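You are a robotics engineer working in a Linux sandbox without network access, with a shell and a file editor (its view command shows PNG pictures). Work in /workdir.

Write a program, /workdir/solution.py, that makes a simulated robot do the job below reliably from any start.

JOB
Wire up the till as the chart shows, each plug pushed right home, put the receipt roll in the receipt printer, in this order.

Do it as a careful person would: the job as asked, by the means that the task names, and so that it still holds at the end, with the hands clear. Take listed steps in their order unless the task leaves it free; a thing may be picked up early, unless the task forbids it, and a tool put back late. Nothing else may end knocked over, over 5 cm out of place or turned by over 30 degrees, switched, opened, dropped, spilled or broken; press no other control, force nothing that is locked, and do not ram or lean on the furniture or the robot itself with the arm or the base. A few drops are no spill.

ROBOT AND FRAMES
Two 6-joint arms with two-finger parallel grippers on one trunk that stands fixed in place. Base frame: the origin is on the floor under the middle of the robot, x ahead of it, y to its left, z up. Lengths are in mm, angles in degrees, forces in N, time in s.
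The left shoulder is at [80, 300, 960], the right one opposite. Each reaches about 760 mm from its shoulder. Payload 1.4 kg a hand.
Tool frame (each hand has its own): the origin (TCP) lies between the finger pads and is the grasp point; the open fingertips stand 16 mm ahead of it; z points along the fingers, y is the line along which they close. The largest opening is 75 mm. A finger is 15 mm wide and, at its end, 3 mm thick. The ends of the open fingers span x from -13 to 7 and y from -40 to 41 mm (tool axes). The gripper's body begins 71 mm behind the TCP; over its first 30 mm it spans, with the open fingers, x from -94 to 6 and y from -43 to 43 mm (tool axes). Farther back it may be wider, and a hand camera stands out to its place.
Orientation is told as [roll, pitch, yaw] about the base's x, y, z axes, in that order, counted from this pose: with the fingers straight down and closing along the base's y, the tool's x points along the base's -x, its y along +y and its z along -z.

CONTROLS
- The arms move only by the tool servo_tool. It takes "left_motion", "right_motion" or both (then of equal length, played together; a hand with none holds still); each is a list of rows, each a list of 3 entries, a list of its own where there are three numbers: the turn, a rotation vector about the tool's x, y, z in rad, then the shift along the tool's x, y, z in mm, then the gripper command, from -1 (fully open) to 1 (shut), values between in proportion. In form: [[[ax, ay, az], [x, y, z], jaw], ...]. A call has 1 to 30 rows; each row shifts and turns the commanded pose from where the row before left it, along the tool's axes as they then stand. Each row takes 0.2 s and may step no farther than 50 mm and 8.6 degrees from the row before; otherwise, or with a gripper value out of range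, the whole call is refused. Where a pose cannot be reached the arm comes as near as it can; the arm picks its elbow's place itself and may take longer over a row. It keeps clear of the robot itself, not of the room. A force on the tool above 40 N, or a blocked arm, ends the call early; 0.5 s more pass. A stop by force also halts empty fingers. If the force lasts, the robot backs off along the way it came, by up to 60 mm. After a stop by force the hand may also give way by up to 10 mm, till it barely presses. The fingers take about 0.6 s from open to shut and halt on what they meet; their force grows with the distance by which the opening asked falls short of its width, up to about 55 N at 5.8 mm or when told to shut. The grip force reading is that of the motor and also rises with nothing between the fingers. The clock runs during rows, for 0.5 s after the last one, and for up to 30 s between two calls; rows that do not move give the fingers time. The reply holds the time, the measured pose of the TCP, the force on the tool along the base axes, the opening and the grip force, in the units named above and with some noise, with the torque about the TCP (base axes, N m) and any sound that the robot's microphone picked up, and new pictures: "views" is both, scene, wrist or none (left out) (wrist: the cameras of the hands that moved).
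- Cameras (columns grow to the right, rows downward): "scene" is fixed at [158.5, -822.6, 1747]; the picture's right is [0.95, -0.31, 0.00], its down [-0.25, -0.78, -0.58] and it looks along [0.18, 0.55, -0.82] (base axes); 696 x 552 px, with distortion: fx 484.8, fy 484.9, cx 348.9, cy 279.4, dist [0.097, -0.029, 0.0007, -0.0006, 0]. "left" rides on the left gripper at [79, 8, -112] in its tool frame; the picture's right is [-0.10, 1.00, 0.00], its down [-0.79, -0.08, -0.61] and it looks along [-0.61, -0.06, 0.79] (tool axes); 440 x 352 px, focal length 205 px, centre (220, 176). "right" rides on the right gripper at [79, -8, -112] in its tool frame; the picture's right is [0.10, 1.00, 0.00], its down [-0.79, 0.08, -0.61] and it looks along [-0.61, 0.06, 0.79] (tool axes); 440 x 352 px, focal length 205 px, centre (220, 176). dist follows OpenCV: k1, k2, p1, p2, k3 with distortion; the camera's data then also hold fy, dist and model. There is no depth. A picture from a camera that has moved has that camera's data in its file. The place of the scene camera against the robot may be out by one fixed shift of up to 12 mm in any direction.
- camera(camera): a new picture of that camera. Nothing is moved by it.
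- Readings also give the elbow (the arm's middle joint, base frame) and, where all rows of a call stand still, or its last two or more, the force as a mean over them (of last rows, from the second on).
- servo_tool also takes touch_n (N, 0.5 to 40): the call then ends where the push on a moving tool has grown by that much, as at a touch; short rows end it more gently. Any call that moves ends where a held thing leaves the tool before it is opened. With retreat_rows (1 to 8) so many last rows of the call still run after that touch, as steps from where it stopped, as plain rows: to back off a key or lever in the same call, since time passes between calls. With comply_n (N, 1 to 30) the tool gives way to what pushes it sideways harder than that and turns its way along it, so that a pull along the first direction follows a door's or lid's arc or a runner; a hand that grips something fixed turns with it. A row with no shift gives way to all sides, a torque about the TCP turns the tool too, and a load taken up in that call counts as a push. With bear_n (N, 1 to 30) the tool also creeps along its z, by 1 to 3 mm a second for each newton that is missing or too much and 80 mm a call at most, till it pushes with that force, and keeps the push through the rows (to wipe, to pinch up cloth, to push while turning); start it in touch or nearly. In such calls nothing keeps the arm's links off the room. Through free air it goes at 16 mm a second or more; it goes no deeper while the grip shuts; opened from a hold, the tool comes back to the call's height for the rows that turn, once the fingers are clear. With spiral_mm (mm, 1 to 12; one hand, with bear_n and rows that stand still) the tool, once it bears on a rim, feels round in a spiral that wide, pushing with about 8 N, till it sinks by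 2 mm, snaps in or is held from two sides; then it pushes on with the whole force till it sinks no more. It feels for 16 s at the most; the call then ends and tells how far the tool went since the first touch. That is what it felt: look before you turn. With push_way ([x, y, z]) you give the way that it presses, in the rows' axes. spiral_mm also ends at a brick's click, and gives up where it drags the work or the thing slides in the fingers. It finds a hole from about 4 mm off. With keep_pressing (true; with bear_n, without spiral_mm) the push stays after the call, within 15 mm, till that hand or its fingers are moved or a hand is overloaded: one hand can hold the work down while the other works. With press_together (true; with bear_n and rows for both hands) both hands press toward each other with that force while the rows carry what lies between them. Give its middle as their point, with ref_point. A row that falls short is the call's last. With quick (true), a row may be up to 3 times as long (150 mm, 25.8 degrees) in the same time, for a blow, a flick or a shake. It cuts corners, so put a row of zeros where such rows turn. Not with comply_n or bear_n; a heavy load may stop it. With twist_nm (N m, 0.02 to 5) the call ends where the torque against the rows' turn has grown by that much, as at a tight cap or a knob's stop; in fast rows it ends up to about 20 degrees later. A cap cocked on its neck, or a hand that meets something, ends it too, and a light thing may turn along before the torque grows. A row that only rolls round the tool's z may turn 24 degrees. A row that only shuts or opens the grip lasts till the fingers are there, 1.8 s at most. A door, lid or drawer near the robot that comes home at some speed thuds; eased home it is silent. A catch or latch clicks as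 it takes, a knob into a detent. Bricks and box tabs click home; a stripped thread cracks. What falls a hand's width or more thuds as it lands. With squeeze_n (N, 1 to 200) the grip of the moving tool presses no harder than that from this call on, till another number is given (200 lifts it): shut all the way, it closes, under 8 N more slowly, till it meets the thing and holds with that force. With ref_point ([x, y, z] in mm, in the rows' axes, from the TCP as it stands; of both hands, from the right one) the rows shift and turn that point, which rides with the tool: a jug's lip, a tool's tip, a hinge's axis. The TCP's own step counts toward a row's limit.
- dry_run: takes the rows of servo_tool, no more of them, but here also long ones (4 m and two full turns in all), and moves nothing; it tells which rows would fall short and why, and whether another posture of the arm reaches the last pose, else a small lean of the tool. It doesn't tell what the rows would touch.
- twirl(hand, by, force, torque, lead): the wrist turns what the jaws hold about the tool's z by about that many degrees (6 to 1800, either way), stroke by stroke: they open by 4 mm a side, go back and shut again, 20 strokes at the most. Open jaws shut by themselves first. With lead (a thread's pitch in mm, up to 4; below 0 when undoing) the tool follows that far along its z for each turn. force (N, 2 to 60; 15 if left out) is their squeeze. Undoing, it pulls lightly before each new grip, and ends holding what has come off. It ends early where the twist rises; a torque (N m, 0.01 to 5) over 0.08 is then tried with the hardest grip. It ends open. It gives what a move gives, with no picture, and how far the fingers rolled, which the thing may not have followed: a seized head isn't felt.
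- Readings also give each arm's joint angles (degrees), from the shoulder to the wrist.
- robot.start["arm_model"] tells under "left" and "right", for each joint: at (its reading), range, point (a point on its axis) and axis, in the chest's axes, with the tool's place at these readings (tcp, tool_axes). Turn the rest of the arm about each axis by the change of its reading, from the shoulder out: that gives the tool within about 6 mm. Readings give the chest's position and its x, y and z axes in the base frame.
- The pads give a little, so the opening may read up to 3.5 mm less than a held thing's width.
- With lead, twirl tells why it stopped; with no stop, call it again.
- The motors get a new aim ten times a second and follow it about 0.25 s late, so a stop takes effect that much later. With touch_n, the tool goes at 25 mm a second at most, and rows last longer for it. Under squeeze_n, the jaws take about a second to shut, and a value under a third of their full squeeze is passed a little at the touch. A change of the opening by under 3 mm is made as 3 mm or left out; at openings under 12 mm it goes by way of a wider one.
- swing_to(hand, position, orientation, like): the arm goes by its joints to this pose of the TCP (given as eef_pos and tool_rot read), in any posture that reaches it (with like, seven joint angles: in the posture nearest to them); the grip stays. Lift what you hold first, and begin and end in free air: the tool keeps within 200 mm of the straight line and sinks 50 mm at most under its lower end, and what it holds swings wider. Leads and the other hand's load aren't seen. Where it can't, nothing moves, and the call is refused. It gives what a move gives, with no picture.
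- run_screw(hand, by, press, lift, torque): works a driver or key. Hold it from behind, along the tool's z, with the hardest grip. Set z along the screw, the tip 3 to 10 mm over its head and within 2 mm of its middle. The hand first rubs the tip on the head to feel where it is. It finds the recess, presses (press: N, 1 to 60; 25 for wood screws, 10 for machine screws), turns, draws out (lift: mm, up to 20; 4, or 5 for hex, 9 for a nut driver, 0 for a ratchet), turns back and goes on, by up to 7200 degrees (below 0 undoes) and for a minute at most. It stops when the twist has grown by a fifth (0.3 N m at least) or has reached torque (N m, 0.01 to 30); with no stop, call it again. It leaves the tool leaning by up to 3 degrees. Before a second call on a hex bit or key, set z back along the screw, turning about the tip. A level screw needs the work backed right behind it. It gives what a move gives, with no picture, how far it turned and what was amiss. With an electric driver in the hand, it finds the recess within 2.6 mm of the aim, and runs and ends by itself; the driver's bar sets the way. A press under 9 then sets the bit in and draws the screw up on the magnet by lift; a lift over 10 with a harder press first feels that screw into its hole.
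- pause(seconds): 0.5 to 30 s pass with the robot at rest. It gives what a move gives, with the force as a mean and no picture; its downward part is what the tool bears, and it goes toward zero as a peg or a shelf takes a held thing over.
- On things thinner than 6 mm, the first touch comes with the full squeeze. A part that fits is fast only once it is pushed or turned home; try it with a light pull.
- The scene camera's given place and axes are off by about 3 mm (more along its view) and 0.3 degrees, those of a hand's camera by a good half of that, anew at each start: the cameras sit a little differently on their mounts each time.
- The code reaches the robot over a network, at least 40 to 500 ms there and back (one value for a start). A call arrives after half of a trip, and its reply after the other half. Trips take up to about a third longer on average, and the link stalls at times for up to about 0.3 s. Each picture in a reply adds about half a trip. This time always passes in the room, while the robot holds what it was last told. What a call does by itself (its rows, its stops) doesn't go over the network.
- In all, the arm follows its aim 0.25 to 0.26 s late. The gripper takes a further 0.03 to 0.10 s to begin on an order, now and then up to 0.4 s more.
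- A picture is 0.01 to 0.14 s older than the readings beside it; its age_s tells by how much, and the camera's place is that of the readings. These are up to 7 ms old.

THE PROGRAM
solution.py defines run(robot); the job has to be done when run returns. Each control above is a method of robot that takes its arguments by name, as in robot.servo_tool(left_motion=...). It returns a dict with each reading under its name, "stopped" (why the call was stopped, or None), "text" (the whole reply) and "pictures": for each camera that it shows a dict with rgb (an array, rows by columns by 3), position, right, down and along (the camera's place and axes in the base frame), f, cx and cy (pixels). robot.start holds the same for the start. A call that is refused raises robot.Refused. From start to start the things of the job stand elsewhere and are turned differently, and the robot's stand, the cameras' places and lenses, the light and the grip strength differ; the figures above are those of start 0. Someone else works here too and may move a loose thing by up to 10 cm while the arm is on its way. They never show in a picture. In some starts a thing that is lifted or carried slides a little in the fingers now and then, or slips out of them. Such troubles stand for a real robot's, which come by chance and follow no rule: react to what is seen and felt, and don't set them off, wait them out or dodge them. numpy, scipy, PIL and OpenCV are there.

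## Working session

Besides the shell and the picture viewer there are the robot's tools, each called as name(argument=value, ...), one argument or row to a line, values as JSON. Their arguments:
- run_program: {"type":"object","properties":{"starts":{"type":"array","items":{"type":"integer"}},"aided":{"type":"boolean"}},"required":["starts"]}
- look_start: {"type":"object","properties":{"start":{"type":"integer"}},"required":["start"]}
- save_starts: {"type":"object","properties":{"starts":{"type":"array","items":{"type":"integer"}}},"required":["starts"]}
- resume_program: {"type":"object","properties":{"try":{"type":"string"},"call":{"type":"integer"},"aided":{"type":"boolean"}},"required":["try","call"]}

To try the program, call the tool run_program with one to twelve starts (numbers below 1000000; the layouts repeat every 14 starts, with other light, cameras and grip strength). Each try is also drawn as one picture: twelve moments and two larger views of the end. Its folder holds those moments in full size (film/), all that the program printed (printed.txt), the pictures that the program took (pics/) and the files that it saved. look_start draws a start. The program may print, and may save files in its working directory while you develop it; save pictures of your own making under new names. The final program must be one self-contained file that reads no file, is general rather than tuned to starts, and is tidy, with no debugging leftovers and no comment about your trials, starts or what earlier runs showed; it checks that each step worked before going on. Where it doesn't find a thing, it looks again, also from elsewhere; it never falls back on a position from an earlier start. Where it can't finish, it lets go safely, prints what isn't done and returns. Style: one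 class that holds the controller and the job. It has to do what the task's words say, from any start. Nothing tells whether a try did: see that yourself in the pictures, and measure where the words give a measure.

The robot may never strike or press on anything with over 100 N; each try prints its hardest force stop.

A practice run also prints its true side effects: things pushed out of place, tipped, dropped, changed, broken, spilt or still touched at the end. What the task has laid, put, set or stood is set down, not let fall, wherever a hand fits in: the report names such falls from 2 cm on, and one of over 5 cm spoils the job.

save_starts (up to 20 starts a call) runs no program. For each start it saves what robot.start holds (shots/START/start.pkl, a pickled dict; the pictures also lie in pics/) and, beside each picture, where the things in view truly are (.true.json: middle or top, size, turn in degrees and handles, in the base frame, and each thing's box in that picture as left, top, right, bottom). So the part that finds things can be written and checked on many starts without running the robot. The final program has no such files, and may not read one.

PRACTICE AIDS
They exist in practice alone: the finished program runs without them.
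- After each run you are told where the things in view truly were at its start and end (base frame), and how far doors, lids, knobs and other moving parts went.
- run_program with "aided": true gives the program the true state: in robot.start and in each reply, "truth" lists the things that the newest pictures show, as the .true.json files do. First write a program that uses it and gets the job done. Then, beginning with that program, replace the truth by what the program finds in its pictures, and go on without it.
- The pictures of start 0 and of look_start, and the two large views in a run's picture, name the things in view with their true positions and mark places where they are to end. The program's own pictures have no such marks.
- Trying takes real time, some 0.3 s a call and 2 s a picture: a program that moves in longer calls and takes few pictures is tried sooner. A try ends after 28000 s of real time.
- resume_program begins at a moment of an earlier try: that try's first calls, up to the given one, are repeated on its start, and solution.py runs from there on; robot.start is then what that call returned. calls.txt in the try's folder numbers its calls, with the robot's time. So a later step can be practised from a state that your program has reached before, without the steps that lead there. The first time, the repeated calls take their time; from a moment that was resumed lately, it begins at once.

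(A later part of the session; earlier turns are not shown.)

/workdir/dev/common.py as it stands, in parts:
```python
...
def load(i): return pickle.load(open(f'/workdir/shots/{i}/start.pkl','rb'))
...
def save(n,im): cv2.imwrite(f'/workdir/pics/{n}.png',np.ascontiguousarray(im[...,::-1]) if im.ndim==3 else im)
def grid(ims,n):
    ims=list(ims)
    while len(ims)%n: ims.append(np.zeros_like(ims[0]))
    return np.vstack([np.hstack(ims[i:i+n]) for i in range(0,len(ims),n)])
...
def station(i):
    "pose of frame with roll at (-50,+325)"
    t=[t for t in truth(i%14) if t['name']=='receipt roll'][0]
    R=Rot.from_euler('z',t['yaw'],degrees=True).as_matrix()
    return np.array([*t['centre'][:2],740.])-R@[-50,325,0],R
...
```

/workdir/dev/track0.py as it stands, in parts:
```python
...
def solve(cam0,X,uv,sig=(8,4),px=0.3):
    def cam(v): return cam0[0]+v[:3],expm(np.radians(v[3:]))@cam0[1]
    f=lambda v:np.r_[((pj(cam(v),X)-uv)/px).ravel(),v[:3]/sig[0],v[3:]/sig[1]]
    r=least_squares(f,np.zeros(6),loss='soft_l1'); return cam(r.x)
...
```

```bash
mkdir -p /workdir/src && cd /workdir/src && cat > a_model.py <<'E'
"""Wire up the till as its chart shows, then put the receipt roll in the printer.

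Lengths are in mm. Poses are 4 x 4 matrices, given in the till's frame unless named otherwise:
its origin is on the table under the till's POWER socket, x points into the devices, y to the
left and z up. A plug's own x points along its nose, from the middle of its body.
"""
from types import SimpleNamespace

import cv2
import numpy as np
from scipy.spatial.transform import Rotation
from scipy.special import ndtr

# ---------------------------------------------------------------- what the things are like

TABLE_HEIGHT = 740.0
LIGHT, DARK = (170, 175, 175), (42, 43, 47)
PAINT = {"white": (225, 225, 220), "yellow": (225, 185, 25), "red": (185, 40, 40),
         "green": (35, 130, 60), "blue": (38, 88, 195)}
HOLE = {"white": (5.5, 5.5), "yellow": (12.8, 8.8), "red": (12.8, 8.8), "green": (13, 5.4), "blue": (13, 5.4)}

# The chart joins the two sockets of each colour. Name: colour, place, shade of the face.
SOCKETS = {
    "till POWER": ("white", np.array([0, -0.4, 101.5]), LIGHT),
    "till PRINTER": ("yellow", np.array([0, -50.2, 101.5]), LIGHT),
    "till DRAWER": ("red", np.array([0, -100, 101.5]), LIGHT),
    "till CARDS": ("green", np.array([0, -149.8, 101.5]), LIGHT),
    "till SCANNER": ("blue", np.array([0, -199.6, 101.5]), LIGHT),
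    "power supply": ("white", np.array([0, 235, 28.4]), DARK),
    "receipt printer": ("yellow", np.array([0, 130, 38.4]), DARK),
    "cash drawer": ("red", np.array([0, -160, 38.4]), DARK),
    "card reader": ("green", np.array([0, -305, 38.4]), LIGHT),
    "scanner": ("blue", np.array([0, -415, 38.4]), DARK),
}

# Outer boxes of the bolted-down devices: low corner, high corner, shade.
DEVICES = {
    "power supply": ((0, 200, 0), (110, 270, 58), DARK),
    "receipt printer": ((0, 72, 0), (160, 188, 70), DARK),
    "cash drawer": ((0, -240, 0), (330, 40, 80), DARK),
    "till": ((0, -235, 80), (135, 35, 146), LIGHT),
    "card reader": ((0, -342, 0), (125, -266, 68), LIGHT),
    "scanner": ((0, -458, 0), (90, -372, 150), DARK),
}
BACKGROUND = [((200, -240, 0), (500, 500, 450)), ((-300, 490, -740), (500, 600, 900))]

# A plug's body: length, width, height and edge radius; then the length of its nose.
PLUG = {"white": (30, 13, 13, 1.2, 10), "yellow": (28, 16, 14, 2.0, 13), "red": (28, 16, 14, 2.0, 13),
        "green": (30, 17, 11, 1.5, 9), "blue": (30, 17, 11, 1.5, 9)}
LEAD_LENGTH = 300.0

# ---------------------------------------------------------------- geometry

FINGERS_DOWN = np.diag([-1.0, 1.0, -1.0])


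def frame(position=(0, 0, 0), axes=np.eye(3)):
    pose = np.eye(4)
    pose[:3, :3], pose[:3, 3] = axes, position
    return pose


def inverse(pose):
    return frame(-pose[:3, 3] @ pose[:3, :3], pose[:3, :3].T)


def carry(pose, points):
    return np.asarray(points) @ pose[:3, :3].T + pose[:3, 3]


def shifted(pose, shift):
    return frame(pose[:3, 3] + shift, pose[:3, :3])


def turn(vector):
    """The rotation matrix of a rotation vector in radians."""
    return cv2.Rodrigues(np.array(vector, float))[0]


def turn_vector(axes):
    return Rotation.from_matrix(axes).as_rotvec()


def euler(roll=0.0, pitch=0.0, yaw=0.0):
    return Rotation.from_euler("xyz", [roll, pitch, yaw], degrees=True).as_matrix()


def heading(pose):
    return np.degrees(np.arctan2(pose[1, 0], pose[0, 0]))


def nudged(pose, step):
    """The pose shifted by step[:3] and turned about its origin by step[3:] degrees."""
    return frame(pose[:3, 3] + step[:3], turn(np.radians(step[3:])) @ pose[:3, :3])


def difference(goal, pose):
    """The step that nudges pose onto goal."""
    return np.r_[goal[:3, 3] - pose[:3, 3], np.degrees(turn_vector(goal[:3, :3] @ pose[:3, :3].T))]


def between(start, goal, shift, angle):
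    """Evenly spaced poses after start up to goal, at most shift mm and angle degrees apart."""
    step = difference(goal, start)
    count = max(1, int(np.ceil(max(np.linalg.norm(step[:3]) / shift, np.linalg.norm(step[3:]) / angle))))
    return [nudged(start, step * (i + 1) / count) for i in range(count)]


def lattice(*axes):
    return np.stack(np.meshgrid(*axes, indexing="ij"), -1).astype(float)


def box_distance(points, low, high):
    """Signed distance of the points from a box."""
    outside = np.maximum(np.subtract(low, points), np.subtract(points, high))
    return np.linalg.norm(np.maximum(outside, 0), axis=-1) + np.minimum(outside.max(-1), 0)


def forward(arm, joints):
    """Tool pose in the base frame at these joint angles, and its change with each angle (per degree)."""
    axes, shift, hinges, points = np.eye(3), np.zeros(3), [], []
    for axis, point, angle in zip(arm.axes, arm.points, np.radians(joints - arm.zero)):
        hinges.append(axes @ axis)
        points.append(axes @ point + shift)
        step = turn(axis * angle)
        shift, axes = shift + axes @ (point - step @ point), axes @ step
    pose = frame(shift, axes) @ arm.tool
    return pose, np.vstack([np.radians(np.cross(hinges, pose[:3, 3] - np.array(points))).T, np.transpose(hinges)])


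def solve_joints(arm, goal, joints):
    """Joint angles near the given ones for a tool pose in the base frame, and the miss that remains."""
    scale = np.array([1, 1, 1, 3, 3, 3.0])
    for _ in range(25):
        pose, jacobian = forward(arm, joints)
        miss, jacobian = difference(goal, pose) * scale, jacobian * scale[:, None]
        if np.abs(miss).max() < 0.003:
            break
        step = np.linalg.solve(jacobian.T @ jacobian + 0.01 * np.eye(6), jacobian.T @ miss)
        joints = np.clip(joints + step * min(1, 25 / np.abs(step).max()), *arm.limits)
    return joints, np.linalg.norm(miss)


E
cat > b_scene.py <<'E'
# ---------------------------------------------------------------- pictures


def camera_pose(picture):
    axes = np.column_stack([picture["right"], picture["down"], picture["along"]])
    return frame(picture["position"], Rotation.from_matrix(axes).as_matrix())


def project(picture, camera, points):
    """Pixels of points for a picture's lens at this camera pose."""
    local = (points - camera[:3, 3]) @ camera[:3, :3]
    plane = local[..., :2] / np.maximum(local[..., 2:], 1)
    if "dist" in picture:
        square = np.minimum((plane ** 2).sum(-1, keepdims=True), 2)
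        plane = plane * (1 + picture["dist"][0] * square + picture["dist"][1] * square ** 2)
    return plane * [picture["f"], picture.get("fy", picture["f"])] + [picture["cx"] - 0.5, picture["cy"] - 0.5]


def sample(image, pixels, outside=0.0):
    pixels = np.clip(pixels, -9, 9999).astype(np.float32)
    return cv2.remap(image, pixels[..., 0], pixels[..., 1], cv2.INTER_LINEAR, borderValue=(outside,) * 3)


def hidden(points, eye, boxes):
    """Which points have one of the boxes between them and the eye."""
    way = eye - points
    way = np.where(np.abs(way) < 1e-6, 1e-6, way)
    result = np.zeros(points.shape[:-1], bool)
    for low, high, *_ in boxes:
        a, b = (low - points) / way, (high - points) / way
        enter, leave = np.minimum(a, b).max(-1), np.maximum(a, b).min(-1)
        result |= (enter < leave) & (leave > 1e-3) & (enter < 1)
    return result


def rough_places(picture, count=3):
    """Likely poses of the till in the base frame, best first, from the pattern of dark, light and table."""
    points, normals, looks = [], [], []
    for low, high, shade in DEVICES.values():
        for axis, side in ((2, 1), (0, -1), (1, 1), (1, -1)):
            spans = [np.linspace(a + 10, b - 10, max(2, int((b - a) / 32))) for a, b in zip(low, high)]
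            spans[axis] = [high[axis] + 0.5 if side > 0 else low[axis] - 0.5]
            face = lattice(*spans).reshape(-1, 3)
            face = face[face[:, 0] < 170]
            points += [face]
            normals += [np.tile(np.eye(3)[axis] * side, (len(face), 1))]
            looks += [np.tile([1.0 if shade == LIGHT else -1.0, 0], (len(face), 1))]
    table = lattice([-150, -90, -45, -14, 20, 60, 110], np.r_[-560:440:28], [0]).reshape(-1, 3)
    table = table[np.min([box_distance(table, *box[:2]) for box in DEVICES.values()], 0) > 8]
    points = np.vstack(points + [table])
    looks = np.vstack(looks + [np.tile([0.2, 1.0], (len(table), 1))])

    smooth = np.log(cv2.GaussianBlur(picture["rgb"].astype(np.float32), (0, 0), 1.5) + 8)
    features = np.dstack([smooth.mean(2), smooth[..., 2] - smooth[..., 0], np.ones(smooth.shape[:2], np.float32)])
    camera = camera_pose(picture)

    def best(xs, ys, yaws):
        origins = lattice(xs, ys, [TABLE_HEIGHT]).reshape(-1, 3)
        found = []
        for yaw in yaws:
            axes = euler(yaw=yaw)
            shown = ~hidden(points, (camera[:3, 3] - origins.mean(0)) @ axes, DEVICES.values())
            seen = sample(features, project(picture, camera, origins[:, None] + points[shown] @ axes.T))
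            weight = (seen[..., 2:] > 0.99) + 1e-6
            a, b = (v - (v * weight).sum(1, keepdims=True) / weight.sum(1, keepdims=True)
                    for v in (np.clip(seen[..., :2], [0, -0.05], [9, 0.5]), looks[shown]))
            match = (a * b * weight).sum(1) / np.sqrt((a * a * weight).sum(1) * (b * b * weight).sum(1) + 1e-6)
            score = match.mean(1) * weight.mean((1, 2))
            found += [(score[i], *origins[i, :2], yaw) for i in np.argsort(-score)[:3]]
        return sorted(found, reverse=True)

    rough = [place for y in (-400, 0, 400)
             for place in best(np.r_[250:750:20], np.r_[y - 200:y + 200:20], np.r_[-63:64:4.5])]
    places = []
    for _, x, y, yaw in sorted(rough, reverse=True):
        if len(places) < 2 * count and all(np.hypot(x - p[1], y - p[2]) + 8 * abs(yaw - p[3]) > 90 for p in places):
            places.append(best(x + np.r_[-24:25:4], y + np.r_[-24:25:4], yaw + np.r_[-4.5:4.6:0.75])[0])
    return [(score, frame((x, y, TABLE_HEIGHT), euler(yaw=yaw))) for score, x, y, yaw in sorted(places)[::-1][:count]]


E
cat a_model.py b_scene.py > ../dev/main.py; cd ../dev; cat >> common.py <<'E'
def true_station(i):
    o,S=station(i); T=np.eye(4); T[:3,:3]=S; T[:3,3]=o+S@[-4.2,0,0]; return T
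np.set_printoptions(precision=2,suppress=True,linewidth=200)
E
OMP_NUM_THREADS=1 python - <<'E'
from common import *; from main import *; import time
for i in range(34):
    t=time.time(); P=rough_places(load(i)['pictures']['scene']); T=true_station(i)
    print(i,[round(float(s),2) for s,_ in P],difference(P[0][1],T)[[0,1,5]],round(time.time()-t,1))
E
```

```text
0 [0.62, 0.56, 0.52] [ 0.2   0.   -0.75] 3.6
1 [0.46, 0.43, 0.43] [14.2  -8.   -0.75] 3.7
2 [0.4, 0.36, 0.35] [10.2  52.   -2.25] 3.9
3 [0.54, 0.5, 0.47] [  2.2 -12.    0. ] 3.9
4 [0.57, 0.5, 0.49] [-7.8   2.    0.75] 3.8
5 [0.57, 0.5, 0.5] [2.2  0.   0.75] 3.8
6 [0.41, 0.37, 0.37] [14.2  -6.    0.75] 3.8
7 [0.5, 0.43, 0.43] [ 10.2  -20.    -0.75] 3.8
8 [0.5, 0.43, 0.42] [-13.8  -4.    0. ] 3.9
9 [0.55, 0.5, 0.49] [12.8   6.42 -2.25] 3.7
10 [0.54, 0.49, 0.43] [-3.8  6.   0. ] 3.6
11 [0.51, 0.46, 0.46] [ 6.2  -2.   -0.75] 3.6
12 [0.47, 0.44, 0.4] [  2.2  -18.    -0.75] 3.8
13 [0.6, 0.54, 0.54] [ 2.2  2.  -1.5] 3.9
14 [0.56, 0.51, 0.48] [-11.8 -12.    0. ] 3.4
15 [0.52, 0.45, 0.45] [-5.8  -8.   -0.75] 3.6
16 [0.57, 0.52, 0.52] [18.2   0.   -3.75] 3.7
17 [0.44, 0.4, 0.37] [10.2 -4.   3. ] 4.0
18 [0.48, 0.47, 0.44] [12.2  -6.   -6.75] 3.8
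19 [0.55, 0.49, 0.48] [  6.2 -16.    1.5] 3.7
20 [0.55, 0.54, 0.5] [ 94.2 570.  -52.5] 3.0
21 [0.63, 0.57, 0.52] [14.2   0.   -0.75] 3.9
22 [0.61, 0.52, 0.49] [10.2   0.   -0.75] 3.8
23 [0.46, 0.4, 0.38] [-11.2    2.42  -0.75] 3.4
24 [0.47, 0.47, 0.44] [ 24.2    6.   -11.25] 3.6
25 [0.6, 0.54, 0.53] [6.2 2.  0. ] 3.4
26 [0.64, 0.63, 0.62] [-29.8  442.   -48.75] 2.9
27 [0.6, 0.56, 0.56] [ 10.2 -10.   -1.5] 3.8
28 [0.55, 0.52, 0.48] [-3.8   0.   -0.75] 3.5
29 [0.6, 0.54, 0.48] [ 6.2  -4.   -0.75] 3.4
30 [0.49, 0.45, 0.42] [10.2  -4.    0.75] 3.7
31 [0.46, 0.42, 0.4] [18.2  4.   1.5] 3.7
32 [0.47, 0.44, 0.43] [16.2  10.   -9.75] 3.7
33 [0.51, 0.47, 0.42] [ 22.2  -40.     2.25] 3.8
```

```bash
cd /workdir/dev; OMP_NUM_THREADS=1 python - <<'E'
from common import *; from main import *
ims=[]
for i in (20,26,24,9):
    s=load(i); T=true_station(i)
    for c in ('scene','left','right'):
        p=s['pictures'][c]; im=p['rgb'].copy(); cam=inverse(T)@camera_pose(p)
        for lo,hi,_ in list(DEVICES.values())+[((200,60,0),(330,480,300),0)]:
            C=lattice(*zip(lo,hi))
            for a in range(3):
                A=np.moveaxis(C,a,0); 
                for u,v in zip(A[0].reshape(-1,3),A[1].reshape(-1,3)):
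                    u,v=project(p,cam,np.array([u,v])).astype(int); cv2.line(im,tuple(u),tuple(v),(255,0,255),1)
        ims.append(cv2.resize(im,(440,352),interpolation=cv2.INTER_AREA))
save('z',grid(ims,3))
E
```

```text
(no output)
```

View /workdir/pics/z.png

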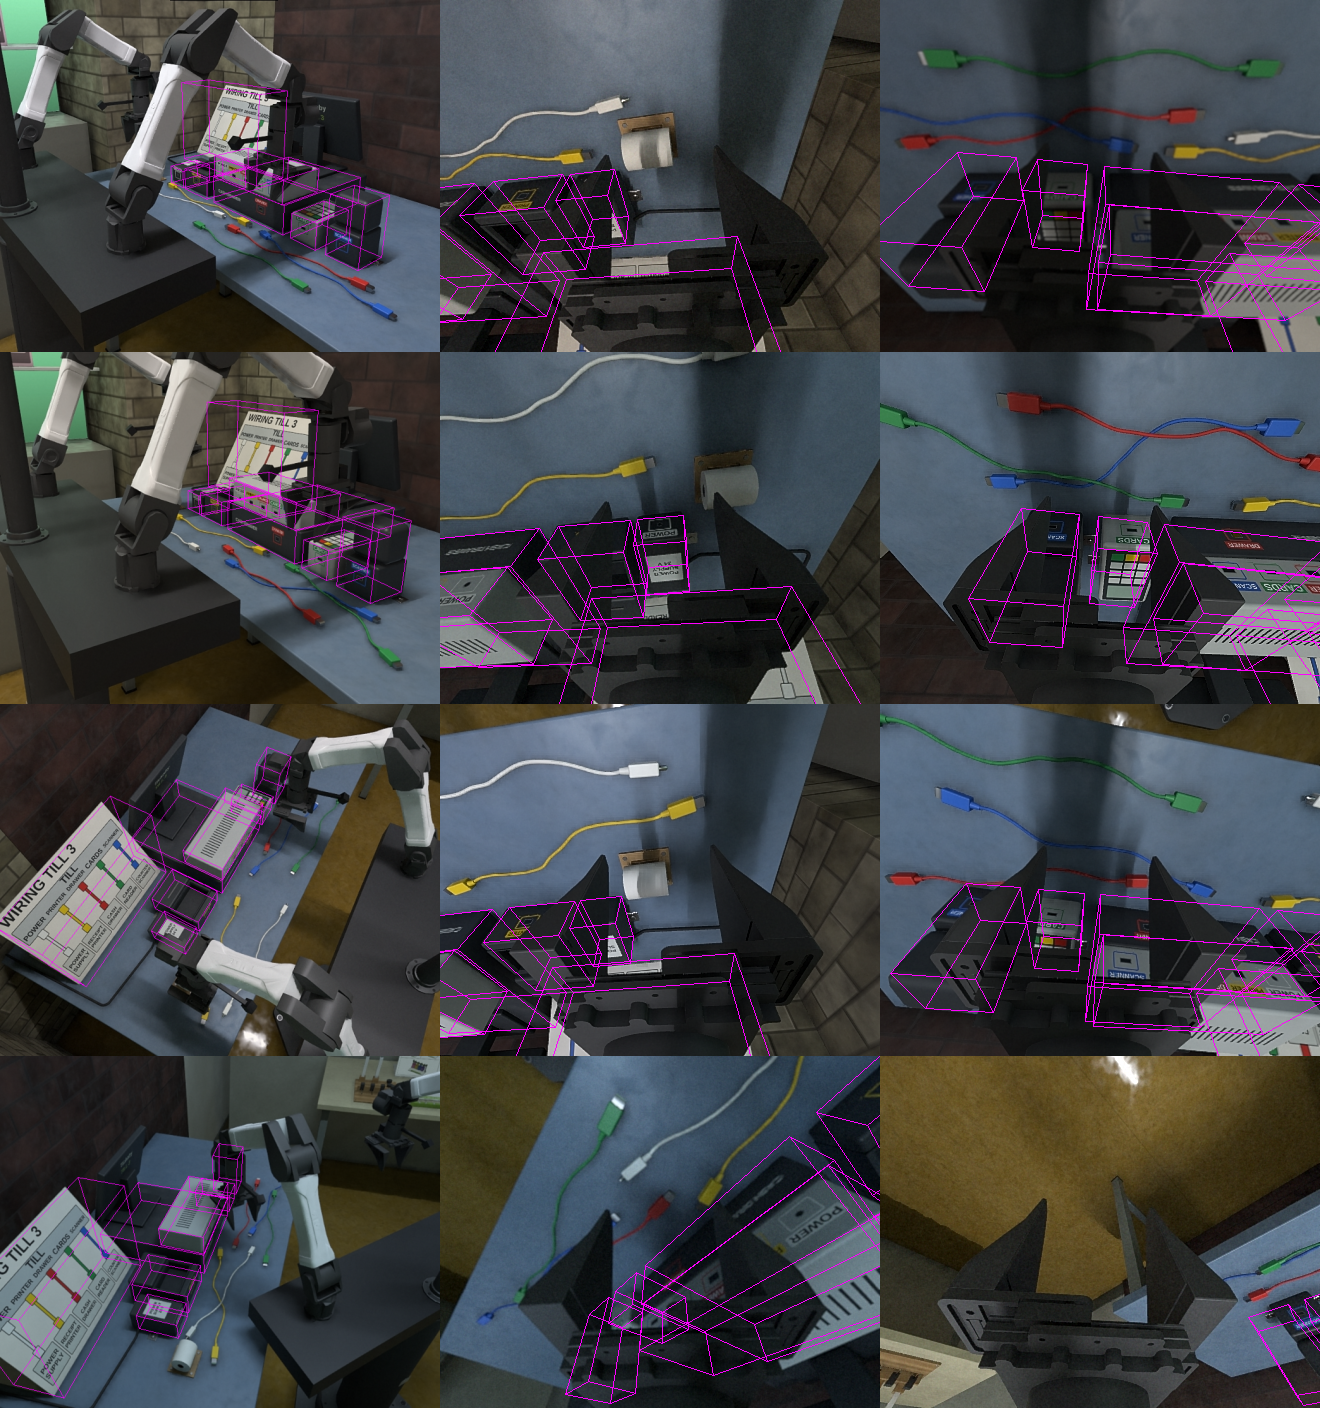

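```bash
cd /workdir/src && python - <<'E'
s=open('a_model.py').read()
s=s.replace('''# ---------------------------------------------------------------- geometry
''','''# ---------------------------------------------------------------- what the hand is like

# Corners of a finger in the tool frame, with y counted outward from its inner face.
FINGER = np.array([(9, 0, 10), (-1, 0, 17), (-17, 0, 1), (-45, 0, -40), (-58, 0, -70), (14, 0, -70),
                   (9, 3, 10), (-1, 3, 17), (14, 22, -70), (14, 22, -55), (-58, 22, -70)], float)
GRIPPER_ROW = 236  # a hand camera's picture shows only the gripper from this row on
FULL_OPENING = 75.0

# ---------------------------------------------------------------- geometry
''')
open('a_model.py','w').write(s)
E
cat > b_scene.py <<'E'
# ---------------------------------------------------------------- pictures
# A view is a picture with its camera's pose and a mask of the pixels that are free of the robot.


def make_view(picture):
    axes = np.column_stack([picture["right"], picture["down"], picture["along"]])
    return SimpleNamespace(
        image=picture["rgb"].astype(np.float32), free=np.ones(picture["rgb"].shape[:2], np.float32),
        pose=frame(picture["position"], Rotation.from_matrix(axes).as_matrix()),
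        focal=np.array([picture["f"], picture.get("fy", picture["f"])], float),
        centre=np.array([picture["cx"], picture["cy"]]) - 0.5, distortion=picture.get("dist", (0, 0))[:2])


def project(view, points, camera=None):
    """The pixels at which points appear, for the view's own camera pose unless another is given."""
    local = carry(inverse(view.pose if camera is None else camera), points)
    plane = local[..., :2] / np.maximum(local[..., 2:], 1)
    square = np.minimum((plane ** 2).sum(-1, keepdims=True), 2)
    return plane * (1 + view.distortion[0] * square + view.distortion[1] * square ** 2) * view.focal + view.centre


def sample(image, pixels):
    pixels = np.clip(pixels, -9, 9999).astype(np.float32)
    return cv2.remap(image, pixels[..., 0], pixels[..., 1], cv2.INTER_LINEAR)


def blurred(image, sigma):
    return cv2.GaussianBlur(image.astype(np.float32), (0, 0), sigma)


def cover(mask, pixels, margin):
    """Clear the mask over the convex hull of these pixels."""
    hull = cv2.convexHull(np.clip(pixels, -3000, 3000).round().astype(np.int32))
    cv2.fillConvexPoly(mask, hull, 0)
    cv2.polylines(mask, [hull], True, 0, 2 * margin + 1)


def hidden(points, eye, boxes):
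    """Which points have one of the boxes between them and the eye."""
    way = eye - points
    way = np.where(np.abs(way) < 1e-6, 1e-6, way)
    result = np.zeros(points.shape[:-1], bool)
    for low, high, *_ in boxes:
        a, b = (low - points) / way, (high - points) / way
        enter, leave = np.minimum(a, b).max(-1), np.maximum(a, b).min(-1)
        result |= (enter < leave) & (leave > 1e-3) & (enter < 1)
    return result


def rough_places(views):
    """Likely poses of the till in the base frame, best first, from the pattern of dark, light and table."""
    table = lattice([-150, -90, -45, -14, 20, 60, 110], np.r_[-560:440:30], [0]).reshape(-1, 3)
    points = [table[np.min([box_distance(table, *box[:2]) for box in DEVICES.values()], 0) > 8]]
    looks = [(0.2, 1.0)] * len(points[0])
    for low, high, shade in DEVICES.values():
        for axis, place in ((2, high[2] + 1), (0, low[0] - 1), (1, low[1] - 1), (1, high[1] + 1)):
            spans = [np.linspace(a + 12, b - 12, max(2, int((b - a) / 32))) for a, b in zip(low, high)]
            spans[0] = spans[0][spans[0] < 170]
            spans[axis] = [place]
            points.append(lattice(*spans).reshape(-1, 3))
            looks += [(1.0 if shade == LIGHT else -1.0, 0.0)] * len(points[-1])
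    points, looks = np.vstack(points), np.float32(looks)
    logs = [np.log(blurred(view.image, 2) + 8) for view in views]
    features = [np.dstack([log.mean(2), np.clip(log[..., 2] - log[..., 0], -0.05, 0.5), view.free])
                for log, view in zip(logs, views)]

    def match(view, feature, origins, axes):
        shown = ~hidden(points, (view.pose[:3, 3] - origins.mean(0)) @ axes, DEVICES.values())
        seen = sample(feature, project(view, origins[:, None] + points[shown] @ axes.T))
        weight = (seen[..., 2] > 0.99) + np.float32(1e-6)
        total, score = weight.sum(1), 0
        for channel in range(2):
            a, b = (v - ((v * weight).sum(1) / total)[:, None] for v in (seen[..., channel], looks[shown, channel]))
            score += (a * b * weight).sum(1) / np.sqrt((a * a * weight).sum(1) * (b * b * weight).sum(1) + 1e-6)
        return score * np.minimum(total / 150, 1)

    def best(xs, ys, yaws):
        origins = lattice(xs, ys, [TABLE_HEIGHT]).reshape(-1, 3)
        scores = [sum(match(*pair, origins, euler(yaw=yaw)) for pair in zip(views, features)) for yaw in yaws]
        return sorted(((s.max(), *origins[s.argmax(), :2], yaw) for s, yaw in zip(scores, yaws)), reverse=True)

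    rough = [place for y in range(-500, 600, 200)
             for place in best(np.r_[250:750:25], np.r_[y - 100:y + 100:25], np.r_[-60:61:5])]
    places = []
    for _, x, y, yaw in sorted(rough, reverse=True):
        if len(places) < 4 and all(np.hypot(x - p[1], y - p[2]) + 8 * abs(yaw - p[3]) > 120 for p in places):
            places.append(best(x + np.r_[-25:26:5], y + np.r_[-25:26:5], yaw + np.r_[-5:6])[0])
    return [frame((x, y, TABLE_HEIGHT), euler(yaw=yaw)) for _, x, y, yaw in sorted(places, reverse=True)]


E
cat > c_marks.py <<'E'
# ---------------------------------------------------------------- the camera's pose from the sockets' marks


def draw_mark(name, y, z, blur):
    """The look of a socket with its painted frame and label at these places on its face."""
    colour, _, shade = SOCKETS[name]

    def patch(width, height, up=0.0):
        return ((ndtr((y + width / 2) / blur[0]) - ndtr((y - width / 2) / blur[0]))
                * (ndtr((z - up + height / 2) / blur[1]) - ndtr((z - up - height / 2) / blur[1])))[..., None]

    ink = (25, 25, 25) if colour in ("white", "yellow") else (230, 230, 230)
    face, paint, ink, rim, hole = (np.array([shade, PAINT[colour], ink, (105,) * 3, (22,) * 3]) / 255) ** 2.2
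    width, height = HOLE[colour]
    light = (face + (patch(30.85, 23.75) - patch(28.35, 21.25) + patch(45.75, 11.95, 20.5)) * (paint - face)
             + patch(41, 7, 20.5) * 0.3 * (ink - paint)
             + patch(width + 1.5, height + 1.5) * (rim - face) + patch(width, height) * (hole - rim))
    return np.maximum(light, 1e-4) ** (1 / 2.2)


def footprint(view, camera, place):
    """How far a pixel reaches along y and z on the devices' faces at this place."""
    if carry(inverse(camera), place)[2] < 50 or camera[0, 3] > -30:
        return np.full(2, np.inf)
    pixels = project(view, place + np.array([(0, 0, 0), (0, 1, 0), (0, 0, 1)]), camera)
    return np.linalg.norm(np.linalg.pinv((pixels[1:] - pixels[0]).T), axis=1)


def spot_mark(view, name, reach):
    """The pixel of a socket, sought within reach mm of where it should be, or None."""
    place = SOCKETS[name][1]
    size = footprint(view, view.pose, place)
    if size.max() > 3.5:
        return None
    points = lattice([0], np.r_[-24 - reach:25 + reach], np.r_[-15 - reach:29 + reach])[0]
    pixels = project(view, place + points)
    free = (sample(view.free, pixels) > 0.99).astype(np.float32)
    if free.mean() < 0.15:
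        return None
    inner = points[reach:-reach, reach:-reach]
    mark = blurred(draw_mark(name, inner[..., 1], inner[..., 2], 0.8 * size), 1.2)
    image, ones = blurred(sample(view.image, pixels), 1.2) / 255, np.ones(mark.shape[:2], np.float32)

    def total(a, b):
        return cv2.matchTemplate(a * free, np.ascontiguousarray(b), cv2.TM_CCORR)

    count = np.maximum(total(1, ones), 1)
    both = seen = drawn = 0
    for a, b in zip(cv2.split(image), cv2.split(mark)):
        sum_a, sum_b = total(a, ones), total(1, b)
        both += total(a, b) - sum_a * sum_b / count
        seen += total(a * a, ones) - sum_a ** 2 / count
        drawn += total(1, b * b) - sum_b ** 2 / count
    score = both / np.sqrt(np.maximum(seen * drawn, 1e-3)) * (count > 0.6 * ones.size)
    i, j = np.unravel_index(score.argmax(), score.shape)
    if score[i, j] < 0.7 or min(i, j) == 0 or max(i, j) == 2 * reach:
        return None
    return project(view, place + [0, i - reach, j - reach])


def pose_from_spots(view, spots, prior, trust):
    """The camera pose that puts most of the spotted sockets on their pixels, and how many those are."""
    places, pixels = np.array([SOCKETS[name][1] for name in spots]), np.array(list(spots.values()))

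    def fit(chosen):
        camera = prior
        for _ in range(3):
            now = project(view, places[chosen], camera).ravel()
            slope = np.transpose([project(view, places[chosen], nudged(camera, e / 100)).ravel() - now
                                  for e in np.eye(6)]) * 100
            pull = slope.T @ (pixels[chosen].ravel() - now) - trust @ difference(camera, prior)
            camera = nudged(camera, np.linalg.solve(slope.T @ slope + trust, pull))
        step = difference(camera, prior)
        miss = np.linalg.norm(project(view, places, camera) - pixels, axis=1)
        return np.minimum(miss ** 2, 25).sum() + step @ trust @ step, camera, np.flatnonzero(miss < 5)

    pairs = [[i, j] for i in range(len(places)) for j in range(max(0, i - 2), i + 1)]
    agreeing = min(map(fit, pairs), key=lambda result: result[0])[2]
    return (fit(agreeing)[1] if len(agreeing) else prior), len(agreeing)


def compare_mark(view, image, name, blur):
    """Normal equations for the camera step that lays a drawn mark on the picture, or None if it is not seen."""
    place, (eye, axes) = SOCKETS[name][1], (view.pose[:3, 3], view.pose[:3, :3])
    size = footprint(view, view.pose, place)
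    if size.max() > 3:
        return None
    corners = project(view, place + lattice([0], [-25, 25], [-15, 29]).reshape(-1, 3))
    low, high = (np.clip(c, 0, image.shape[1::-1]).astype(int) for c in (corners.min(0), corners.max(0) + 2))
    rows, columns = (index.ravel() for index in np.mgrid[low[1]:high[1], low[0]:high[0]])
    rays = np.c_[(np.c_[columns, rows] - view.centre) / view.focal, np.ones(len(rows))] @ axes.T
    rays *= -eye[0] / np.maximum(rays[:, :1], 1e-6)
    _, y, z = (eye + rays - place).T
    used = (abs(y) < np.where(z < 12, 19, 24.5)) & (z > -14.5) & (z < 28.5) & (view.free[rows, columns] > 0)
    if used.sum() < 0.2 * 1850 / size.prod():
        return None
    rays, y, z, seen = rays[used], y[used], z[used], image[rows[used], columns[used]]
    mark, along_y, along_z = (draw_mark(name, y + a, z + b, size * blur) for a, b in ((0, 0), (0.05, 0), (0, 0.05)))
    plain = (abs(y) > 21) | (abs(z - 20.5) > 4.5)
    weight = start = np.where(plain, 1, 0.05)
    for _ in range(3):
        error, gain = np.empty_like(mark), np.empty(3)
        for c in range(3):
            terms = np.c_[mark[:, c], np.ones(len(y)), mark[:, c] * y / 25, mark[:, c] * z / 25]
            normal = (terms.T * weight) @ terms + np.diag([1e-9, 0.002, 1e-9, 1e-9]) * len(y)
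            lighting = np.linalg.solve(normal, (terms.T * weight) @ seen[:, c])
            error[:, c], gain[c] = seen[:, c] - terms @ lighting, lighting[0]
        length = np.linalg.norm(error, axis=1)
        scale = max(2.5 * np.median(length[plain]), 6)
        weight = start / (1 + (length / scale) ** 2) ** 2
    spread = weight @ ((seen - np.average(seen, 0, weight)) ** 2).sum(1)
    if weight @ length ** 2 > 0.5 * spread or gain.min() <= 0:
        return None
    slide = np.eye(3)[1:] - rays[:, 1:, None] / rays[:, :1, None] * np.eye(3)[0]
    slide = np.concatenate([slide, np.radians(np.cross(rays[:, None], slide))], 2)
    slope = (np.stack([along_y - mark, along_z - mark], 2) / 0.05 * gain[:, None] @ slide).reshape(-1, 6)
    weighted = slope.T * np.repeat(weight, 3) / (2 * scale) ** 2
    return weighted @ slope, weighted @ error.ravel()


def track(view, covariance):
    """Correct view.pose by the sockets in sight; gives how many they are, the pose measured and its covariance."""
    prior, trust = view.pose, np.linalg.inv(covariance)
    spread = np.sqrt(np.diag(covariance))
    doubt = spread[:3].max() + 4.5 * spread[3:].max()
    for reach in ([60] if doubt > 12 else []) + ([14] if doubt > 1.2 else []):
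        spots = {name: pixel for name in SOCKETS if (pixel := spot_mark(view, name, reach)) is not None}
        if spots:
            view.pose, _ = pose_from_spots(view, spots, prior, trust)
    for blur in (2, 1.2, 0.8, 0.8):
        image = blurred(view.image, np.sqrt(blur ** 2 - 0.63))
        marks = [mark for name in SOCKETS if (mark := compare_mark(view, image, name, blur)) is not None]
        if not marks:
            break
        normal, pull = (sum(parts) for parts in zip(*marks))
        noise = np.linalg.inv(normal + 1e-3 * np.diag(np.diag(trust)))
        measured = nudged(view.pose, noise @ pull)
        view.pose = nudged(view.pose, np.linalg.solve(normal + trust, pull - trust @ difference(view.pose, prior)))
    step = difference(view.pose, prior)
    if len(marks) < (4 if doubt > 12 else 2 if doubt > 5 else 1) or step @ trust @ step > 100:
        view.pose = prior
        return 0, None, None
    return len(marks), measured, noise + np.diag([0.1] * 3 + [0.03] * 3) ** 2


E
cat a_model.py b_scene.py c_marks.py > ../dev/main.py; cd ../dev; cat > t1.py <<'E'
from common import *; from main import *; import time
def hview(r,h):
    v=make_view(r['pictures'][h]); tool=frame(r[h+'_eef_pos'],euler(*r[h+'_tool_rot'])@FINGERS_DOWN)
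    v.free[GRIPPER_ROW:]=0
    for s in(1,-1): cover(v.free,project(v,carry(tool,(FINGER+[0,r[h+'_width']/2,0])*[1,s,1])),5)
    return v
if __name__=='__main__':
  for i in range(34):
    s=load(i); t=time.time(); V=[make_view(s['pictures']['scene']),hview(s,'left'),hview(s,'right')]
    P=rough_places(V); T=true_station(i); t=time.time()-t; out=[]
    for v in V[1:]:
        v.pose=p0=inverse(P[0])@v.pose; n,m,C=track(v,np.diag([20]*3+[4]*3)**2); out+=[n,difference(v.pose,p0).round(0)] if n else [0]
    print(i,difference(P[0],T)[[0,1,5]].round(),round(t,1),*out)
E
OMP_NUM_THREADS=1 python t1.py
```

```text
0 [ 4.  5. -1.] 2.1 0 0
1 [-6.  0. -9.] 2.2 0 0
2 [ 9. 55.  0.] 2.2 0 0
3 [  9. -10.   1.] 2.2 0 0
4 [ 9. 10.  0.] 2.2 0 0
5 [ 4.  5. -1.] 2.1 0 0
6 [ 14. -10.   4.] 2.0 0 0
7 [  9. -10.  -2.] 2.0 0 0
8 [-1.  0.  0.] 2.2 0 0
9 [14.  8. -2.] 2.1 0 0
10 [-1.  0.  0.] 2.2 0 0
11 [4. 0. 0.] 2.2 0 5 [ 3.  2.  2. -0.  0. -1.]
12 [ 4. -5.  3.] 2.2 0 6 [ 19. -10.  -3.   0.  -2.  -2.]
13 [ 4.  5. -1.] 2.3 0 5 [-2. 13.  0. -1. -0. -4.]
14 [ -6. -15.  -1.] 2.1 0 0
15 [ -1.   0. -10.] 2.1 0 0
16 [ 9. 10. -3.] 2.4 0 0
17 [-1.  5. -1.] 2.2 0 4 [-5.  9. -4. -0. -1. -2.]
18 [4. 0. 0.] 2.3 0 0
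19 [-16. -20.  -5.] 2.2 0 0
20 [14. 15.  0.] 2.1 0 0
21 [ 9.  5. -2.] 2.2 0 0
22 [9. 0. 0.] 2.1 0 0
23 [ 9. -2.  5.] 2.1 0 0
24 [34.  0. -5.] 2.1 0 0
25 [4. 5. 0.] 2.0 0 5 [ 4.  6.  0.  0.  0. -0.]
26 [ 9.  0. -4.] 2.0 0 0
27 [  4. -10.  -2.] 2.1 0 5 [-1. -0. -1. -1. -0. -4.]
28 [ 4.  5. -2.] 1.9 0 0
29 [ 9.  0. -2.] 2.0 0 0
30 [ 9. 10. -3.] 2.1 0 0
31 [ 9. 10.  0.] 2.2 0 4 [-0. 15.  6. -2. -1. -2.]
32 [-1. 10. -3.] 2.1 0 0
33 [ 4.  5. -1.] 2.2 0 0
```

```bash
cd /workdir/src && cat > e_core.py <<'E'
# ---------------------------------------------------------------- the robot and its job

JOINTS = [0, 1, 3, 4, 5, 6]  # the readings that belong to real joints
SLACK = np.array([0.33, 1.1, 0.88, 0.85, 0.75, 0.72])  # degrees a joint trails its aim, through friction
STIFFNESS = np.array([80.0, 80.0, 80.0, 10.0, 10.0, 10.0])  # N m per rad
STILL = 3  # rows that let an arm come to rest


class TillJob:
    def __init__(self, robot):
        self.robot, self.reply = robot, robot.start
        self.arms = [self.make_arm(name, first) for name, first in (("left", 6), ("right", 21))]
        self.rough = self.till = np.eye(4)  # the till in the base frame: first guess and best estimate
        self.errors, self.fixes, self.fit = np.zeros(len(ERROR_SPREAD)), [], None
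        self.plugs, self.wired, self.roll = [], set(), None
        self.loose = []

    def make_arm(self, name, first):
        start = self.robot.start
        model, chest = start["arm_model"][name], np.array(start["chest position"])
        axes, limits = np.array(model["axis"])[JOINTS], np.array(model["range"])[JOINTS].T
        arm = SimpleNamespace(
            name=name, side=1 if name == "left" else -1, axes=axes / np.linalg.norm(axes, axis=1)[:, None],
            points=np.array(model["point"])[JOINTS] + chest, zero=np.array(model["at"])[JOINTS],
            limits=limits + [[6], [-6]],
            tool=frame(model["tcp"] + chest, Rotation.from_matrix(np.transpose(model["tool_axes"])).as_matrix()),
            joints=np.array(start[name + "_joint angles"])[JOINTS], slack=np.array([-SLACK, SLACK]),
            errors=slice(first, first + 15), travel=0.0, opening=FULL_OPENING, width=FULL_OPENING, held=None)
        arm.aim = arm.joints.copy()
        arm.mount = inverse(forward(arm, arm.joints)[0]) @ make_view(start["pictures"][name]).pose
        return arm

    # ------------------------------------------------------------ where the hands truly are

    def model(self, arm, joints, drift=0):
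        """The hand's and its camera's pose, and how the camera's changes with the errors and the joints."""
        offsets, stand, mount = np.split(self.errors[arm.errors], [6, 9])
        tool, jacobian = forward(arm, joints + offsets + drift)
        hand = inverse(self.till) @ shifted(tool, stand)
        camera = hand @ nudged(arm.mount, mount)

        def at_camera(axes, pivot):
            change = np.kron(np.eye(2), axes)
            change[:3, 3:] = np.radians(np.cross(axes.T, camera[:3, 3] - pivot)).T
            return change

        by_joints = at_camera(self.till[:3, :3].T, hand[:3, 3]) @ jacobian
        by_errors = np.zeros((6, len(self.errors)))
        by_errors[:, :6] = -at_camera(self.till[:3, :3].T, 0)
        by_errors[:, arm.errors] = np.hstack([by_joints, -by_errors[:, :3], np.kron(np.eye(2), hand[:3, :3])])
        return hand, camera, by_errors, by_joints

    def likeness(self, arm, joints, travel):
        """Covariance of the joints' leftover error in this posture with that at each fix."""
        apart = np.linalg.norm([fix.joints - joints for fix in self.fixes], axis=1)
        since = np.abs([fix.travel - travel for fix in self.fixes])
        return ([fix.arm is arm for fix in self.fixes]
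                * (DRIFT ** 2 * np.exp(-(apart / 50) ** 2 / 2) + PLAY ** 2 * np.exp(-since / 15)))

    def calibrate(self):
        """Fit the till's place and the arms' errors to all camera poses measured so far."""
        self.fixes = self.fixes[-120:]
        likeness = np.kron([self.likeness(fix.arm, fix.joints, fix.travel) for fix in self.fixes], np.ones((6, 6)))
        for _ in range(3 if len(self.fixes) < 12 else 1):
            _, cameras, by_errors, by_joints = zip(*(self.model(fix.arm, fix.joints) for fix in self.fixes))
            misses = np.concatenate([difference(fix.pose, camera) for fix, camera in zip(self.fixes, cameras)])
            by_errors, by_joints = np.vstack(by_errors), np.vstack(by_joints)
            trust = np.linalg.inv((by_errors * ERROR_SPREAD ** 2) @ by_errors.T + likeness * (by_joints @ by_joints.T)
                                  + block_diag(*(fix.noise for fix in self.fixes)))
            weights = trust @ (misses + by_errors @ self.errors)
            self.errors = ERROR_SPREAD ** 2 * (weights @ by_errors)
            self.till = nudged(self.rough, self.errors[:6])
        self.fit = SimpleNamespace(by_errors=by_errors, by_joints=by_joints, trust=trust, weights=weights)

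    def drift(self, arm, joints):
        if not self.fixes:
            return np.zeros(6)
        travel = arm.travel + np.linalg.norm(joints - arm.joints)
        return np.repeat(self.likeness(arm, joints, travel), 6) * self.fit.weights @ self.fit.by_joints

    def hand(self, arm, joints=None):
        joints = arm.joints if joints is None else joints
        return self.model(arm, joints, self.drift(arm, joints))[0]

    def joints_for(self, arm, pose, near=None):
        """The joint readings at which the hand is truly at this pose, or None if it is out of reach."""
        offsets, stand, _ = np.split(self.errors[arm.errors], [6, 9])
        goal = shifted(self.till @ pose, -stand)
        if near is None:
            wrist = carry(goal, [-43, 0, -240]) - arm.points[0]
            near = np.array([-arm.side * np.degrees(np.arctan2(wrist[1], wrist[0])), 25, 90, 30, 90, 0]) - offsets
        joints, miss = solve_joints(arm, goal, near + offsets)
        return None if miss > 0.5 else joints - offsets - self.drift(arm, joints - offsets)

    def look(self, arm):
        """Take a picture with a hand's camera; the sockets in it improve the calibration."""
        self.take(self.robot.camera(camera=arm.name))
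        view = make_view(self.reply["pictures"][arm.name])
        view.hand, view.pose, by_errors, by_joints = self.model(arm, arm.joints, self.drift(arm, arm.joints))
        view.mount = inverse(view.hand) @ view.pose
        self.mask_gripper(view, arm)
        unmarked = view.free.copy()
        for plug in self.plugs:
            pose = view.hand @ plug.grip if plug is arm.held else plug.pose
            if carry(inverse(view.pose), pose[:3, 3])[2] > 60:
                cover(view.free, project(view, carry(pose, plug_corners(plug.colour))), 2)
        covariance = ((by_errors * ERROR_SPREAD ** 2) @ by_errors.T + (DRIFT ** 2 + PLAY ** 2) * by_joints @ by_joints.T
                      + np.diag([0.3] * 3 + [0.1] * 3) ** 2)
        if self.fixes:
            shared = ((by_errors * ERROR_SPREAD ** 2) @ self.fit.by_errors.T
                      + by_joints @ self.fit.by_joints.T * np.repeat(self.likeness(arm, arm.joints, arm.travel), 6))
            covariance -= shared @ self.fit.trust @ shared.T
        view.marks, pose, noise = track(view, covariance)
        if view.marks:
            self.fixes.append(SimpleNamespace(arm=arm, joints=arm.joints, travel=arm.travel, pose=pose, noise=noise))
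            self.calibrate()
            view.hand, view.pose, _, _ = self.model(arm, arm.joints, self.drift(arm, arm.joints))
            view.mount = inverse(view.hand) @ view.pose
        view.free = unmarked
        return view

    @staticmethod
    def mask_gripper(view, arm):
        view.free[GRIPPER_ROW:] = 0
        for side in (1, -1):
            finger = (FINGER + [0, arm.width / 2, 0]) * [1, side, 1]
            cover(view.free, project(view, finger, arm.mount), 5)

    # ------------------------------------------------------------ moving

    def take(self, reply):
        """Note the readings of a reply."""
        self.reply = reply
        for arm in self.arms:
            if arm.name + "_joint angles" in reply:
                joints = np.array(reply[arm.name + "_joint angles"])[JOINTS]
                arm.travel += max(0.0, np.linalg.norm(joints - arm.joints) - 0.05)
                arm.joints, arm.width = joints, reply[arm.name + "_width"]

    def drive(self, arm, aims, still=STILL, **options):
        """Lead the joints' aims through these values; False if the robot stopped on the way."""
        jaw, rows, reached = 1 - 2 * arm.opening / FULL_OPENING, [], []
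        pose = forward(arm, arm.aim)[0]
        for aim in list(aims) + [aims[-1] if len(aims) else arm.aim] * still:
            for step in between(pose, forward(arm, aim)[0], 45, 8):
                move, pose = inverse(pose) @ step, step
                rows.append([turn_vector(move[:3, :3]).tolist(), move[:3, 3].tolist(), jaw])
                reached.append(aim)
        for first in range(0, len(rows), 30):
            self.take(self.robot.servo_tool(**{arm.name + "_motion": rows[first:first + 30]}, **options))
            if self.reply["stopped"] or "commanded pose" in self.reply["text"]:
                arm.aim = arm.joints.copy()
                return False
        arm.aim = reached[-1]
        return True

    def follow(self, arm, poses, pace=30.0):
        """Move the hand through these poses at pace mm a row, leading each joint by its slack."""
        pose, joints, lead, aims = self.hand(arm), arm.joints, arm.aim - arm.joints, []
        for goal in poses:
            for pose in between(pose, goal, pace, pace / 5):
                following = self.joints_for(arm, pose, joints)
                if following is None or np.abs(following - joints).max() > 30:
                    return False
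                change, joints = following - joints, following
                lead = np.where(change > 0.03, arm.slack[1], np.where(change < -0.03, arm.slack[0], lead))
                aims.append(joints + 0.85 * lead)
        return self.drive(arm, aims)

    def settle(self, arm, goal, within=1.0, tries=6):
        """Correct the joints' aims until the hand is within so many mm of the goal."""
        for _ in range(tries):
            miss = difference(goal, self.hand(arm))
            if np.linalg.norm(miss * [1, 1, 1, 0.7, 0.7, 0.7]) < within:
                return True
            joints = self.joints_for(arm, goal, arm.joints)
            if joints is None:
                return False
            before, gap, want = arm.joints, arm.aim - arm.joints, joints - arm.joints
            lead = np.where(want > 0, np.maximum(gap, 0.85 * arm.slack[1]), np.minimum(gap, 0.85 * arm.slack[0]))
            if not self.drive(arm, [np.where(np.abs(want) > 0.025 * within, joints + lead, arm.aim)]):
                return False
            moved, gap = arm.joints - before, arm.aim - arm.joints
            for way, sign in enumerate((-1, 1)):
                arm.slack[way] = np.where((sign * moved > 0.04) & (np.abs(gap) < 2 * SLACK), gap, arm.slack[way])
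        return False

    def set_jaws(self, arm, opening, **options):
        arm.opening = opening
        self.drive(arm, [], still=6, **options)

E
python - <<'E'
s=open('/workdir/src/a_model.py').read()
s=s.replace("from scipy.spatial","from scipy.linalg import block_diag\nfrom scipy.spatial")
s=s.replace('''FULL_OPENING = 75.0
''','''FULL_OPENING = 75.0

# How far off these may be: the till's first guessed pose; then, for each arm, its joints' zeros,
# its stand and its camera's mount. What is left of a joint's error drifts with posture, or is play.
ERROR_SPREAD = np.array([25, 25, 1.5, 0.1, 0.1, 5] + 2 * ([3] * 6 + [1.5] * 3 + [1.5] * 3 + [0.25] * 3))
DRIFT, PLAY = 0.25, 0.12
''')
open('/workdir/src/a_model.py','w').write(s)
E
cat > d_plugs.py <<'E'
def plug_corners(colour):
    length, width, height, _, nose = PLUG[colour]
    return lattice([-length / 2 - 6, length / 2 + nose], [-width / 2, width / 2], [-height / 2, height / 2]).reshape(-1, 3)


E
cat > f_job.py <<'E'
    def find_till(self):
        views = [make_view(self.robot.start["pictures"][name]) for name in ("left", "right", "scene")]
        for view, arm in zip(views, self.arms):
            self.mask_gripper(view, arm)
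        self.rough = self.till = rough_places(views)[0]


E
cat > ../dev/dbg.py <<'E'

# ======================================================== development only
import pickle as _pk, time as _time
np.set_printoptions(precision=2,suppress=True,linewidth=220)
_LOG=[]; _F=open('dbg.txt','a',buffering=1); _DEPTH=[0]
def say(*a): print('%4d'%sum(l[0] in _CALLS for l in _LOG),' '*_DEPTH[0],*a,file=_F)
_CALLS=('servo_tool','camera','pause','swing_to')
class Rec:
    def __init__(s,robot): s._r=robot; s.start=robot.start; s.Refused=robot.Refused; _LOG.append(('start',{},robot.start))
    def __getattr__(s,n):
        def f(**k):
            r=getattr(s._r,n)(**k); _LOG.append((n,k,r))
            extra=[l for l in r['text'].split('\n') if not l.startswith(('left_','right_','chest','time','stops so far','picture','{','left joints','right joints'))]
            if extra and n!='camera': say('!!',extra)
            return r
        return f
def pose6(T): return np.r_[T[:3,3],Rotation.from_matrix(T[:3,:3]).as_euler('xyz',degrees=True)].round(1)
def hand6(T): return pose6(T@frame(axes=FINGERS_DOWN))
def dump(): _pk.dump(_LOG,open('log.pkl','wb'))
_look=TillJob.look
def look(self,arm,*a,**k):
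    before=self.hand(arm); v=_look(self,arm,*a,**k)
    say('look',arm.name,'marks',v.marks,'hand',hand6(v.hand),'corr',difference(v.hand,before).round(1))
    _LOG.append(('view',dict(arm=arm.name,n=sum(l[0] in _CALLS for l in _LOG),pose=v.pose,hand=v.hand,mount=v.mount,marks=v.marks,joints=arm.joints,width=arm.width,travel=arm.travel,till=self.till,nominal=arm.mount,
        fix=(self.fixes[-1].pose,self.fixes[-1].noise) if v.marks else None,held=None if arm.held is None else (arm.held.colour,arm.held.grip),plugs=[(p.colour,p.pose) for p in self.plugs]),self.reply))
    return v
TillJob.look=look
E
cat > ../dev/exp.py <<'E'
def tool(x,y,z,yaw=0,tilt=0,roll=0): return frame((x,y,z),euler(yaw=yaw)@euler(roll=roll)@euler(pitch=-tilt)@FINGERS_DOWN)
def run(robot):
    j=TillJob(Rec(robot))
    try:
        j.find_till(); L,R=j.arms
        for a,y in ((R,-130),(L,20)):
            j.set_jaws(a,0)
            h=j.hand(a); say(j.follow(a,[shifted(h,[-20,0,40]),tool(-130,y,170,0,30)])); j.look(a)
            for p in (tool(-90,y,110,0,45),tool(-100,y-40,90,-25,40),tool(-100,y+40,90,25,40),tool(-60,y,60,0,47),tool(-110,y+a.side*200,120,0,30,15),tool(-130,y+a.side*200,140,-a.side*30,10)):
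                say(j.follow(a,[p]),difference(p,j.hand(a))); j.look(a)
                say('settle',j.settle(a,p,0.4,8),difference(p,j.hand(a)),a.slack.ravel()); j.look(a)
            say('err',j.errors[:6],j.errors[a.errors])
            x,y=(-135,-330) if a is R else (-80,440)
            for t in ((0,25,47,60,70) if a is R else (47,)):
                yaw=0 if t<30 or a is L else -90
                z=40+max(0,79*np.sin(np.radians(t))-113*np.cos(np.radians(t))+20)
                p=tool(x,y,z,yaw,t); j.follow(a,[shifted(p,[0,0,50]),p]); j.settle(a,p); j.look(a)
                for k in range(14):
                    p=shifted(p,[0,0,-3]); j.follow(a,[p],10); j.settle(a,p,1.5,1); d=difference(p,j.hand(a))
                    say('tilt',t,'z',round(p[2,3]),hand6(j.hand(a)),'cam z',(j.hand(a)@a.mount)[2,3].round(1),j.reply[a.name+'_force'],j.reply[a.name+'_moment'])
                    if d[2]<-5: break
                j.look(a); j.follow(a,[shifted(p,[0,0,60])])
            j.follow(a,[tool(-160,a.side*400,170)])
    finally: dump()
E
cat > ../build.sh <<'E'
#!/bin/bash
# build.sh [extra dev file]: src/*.py -> dev/main.py ; solution.py = main + dbg + extra ; "final" = main only
cd /workdir; cat src/*.py > dev/main.py
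if [ "$1" = final ]; then cp dev/main.py solution.py; else cat dev/main.py dev/dbg.py dev/$1 > solution.py; fi
python -m py_compile solution.py
E
chmod +x ../build.sh; ../build.sh exp.py
```

```text
(no output)
```

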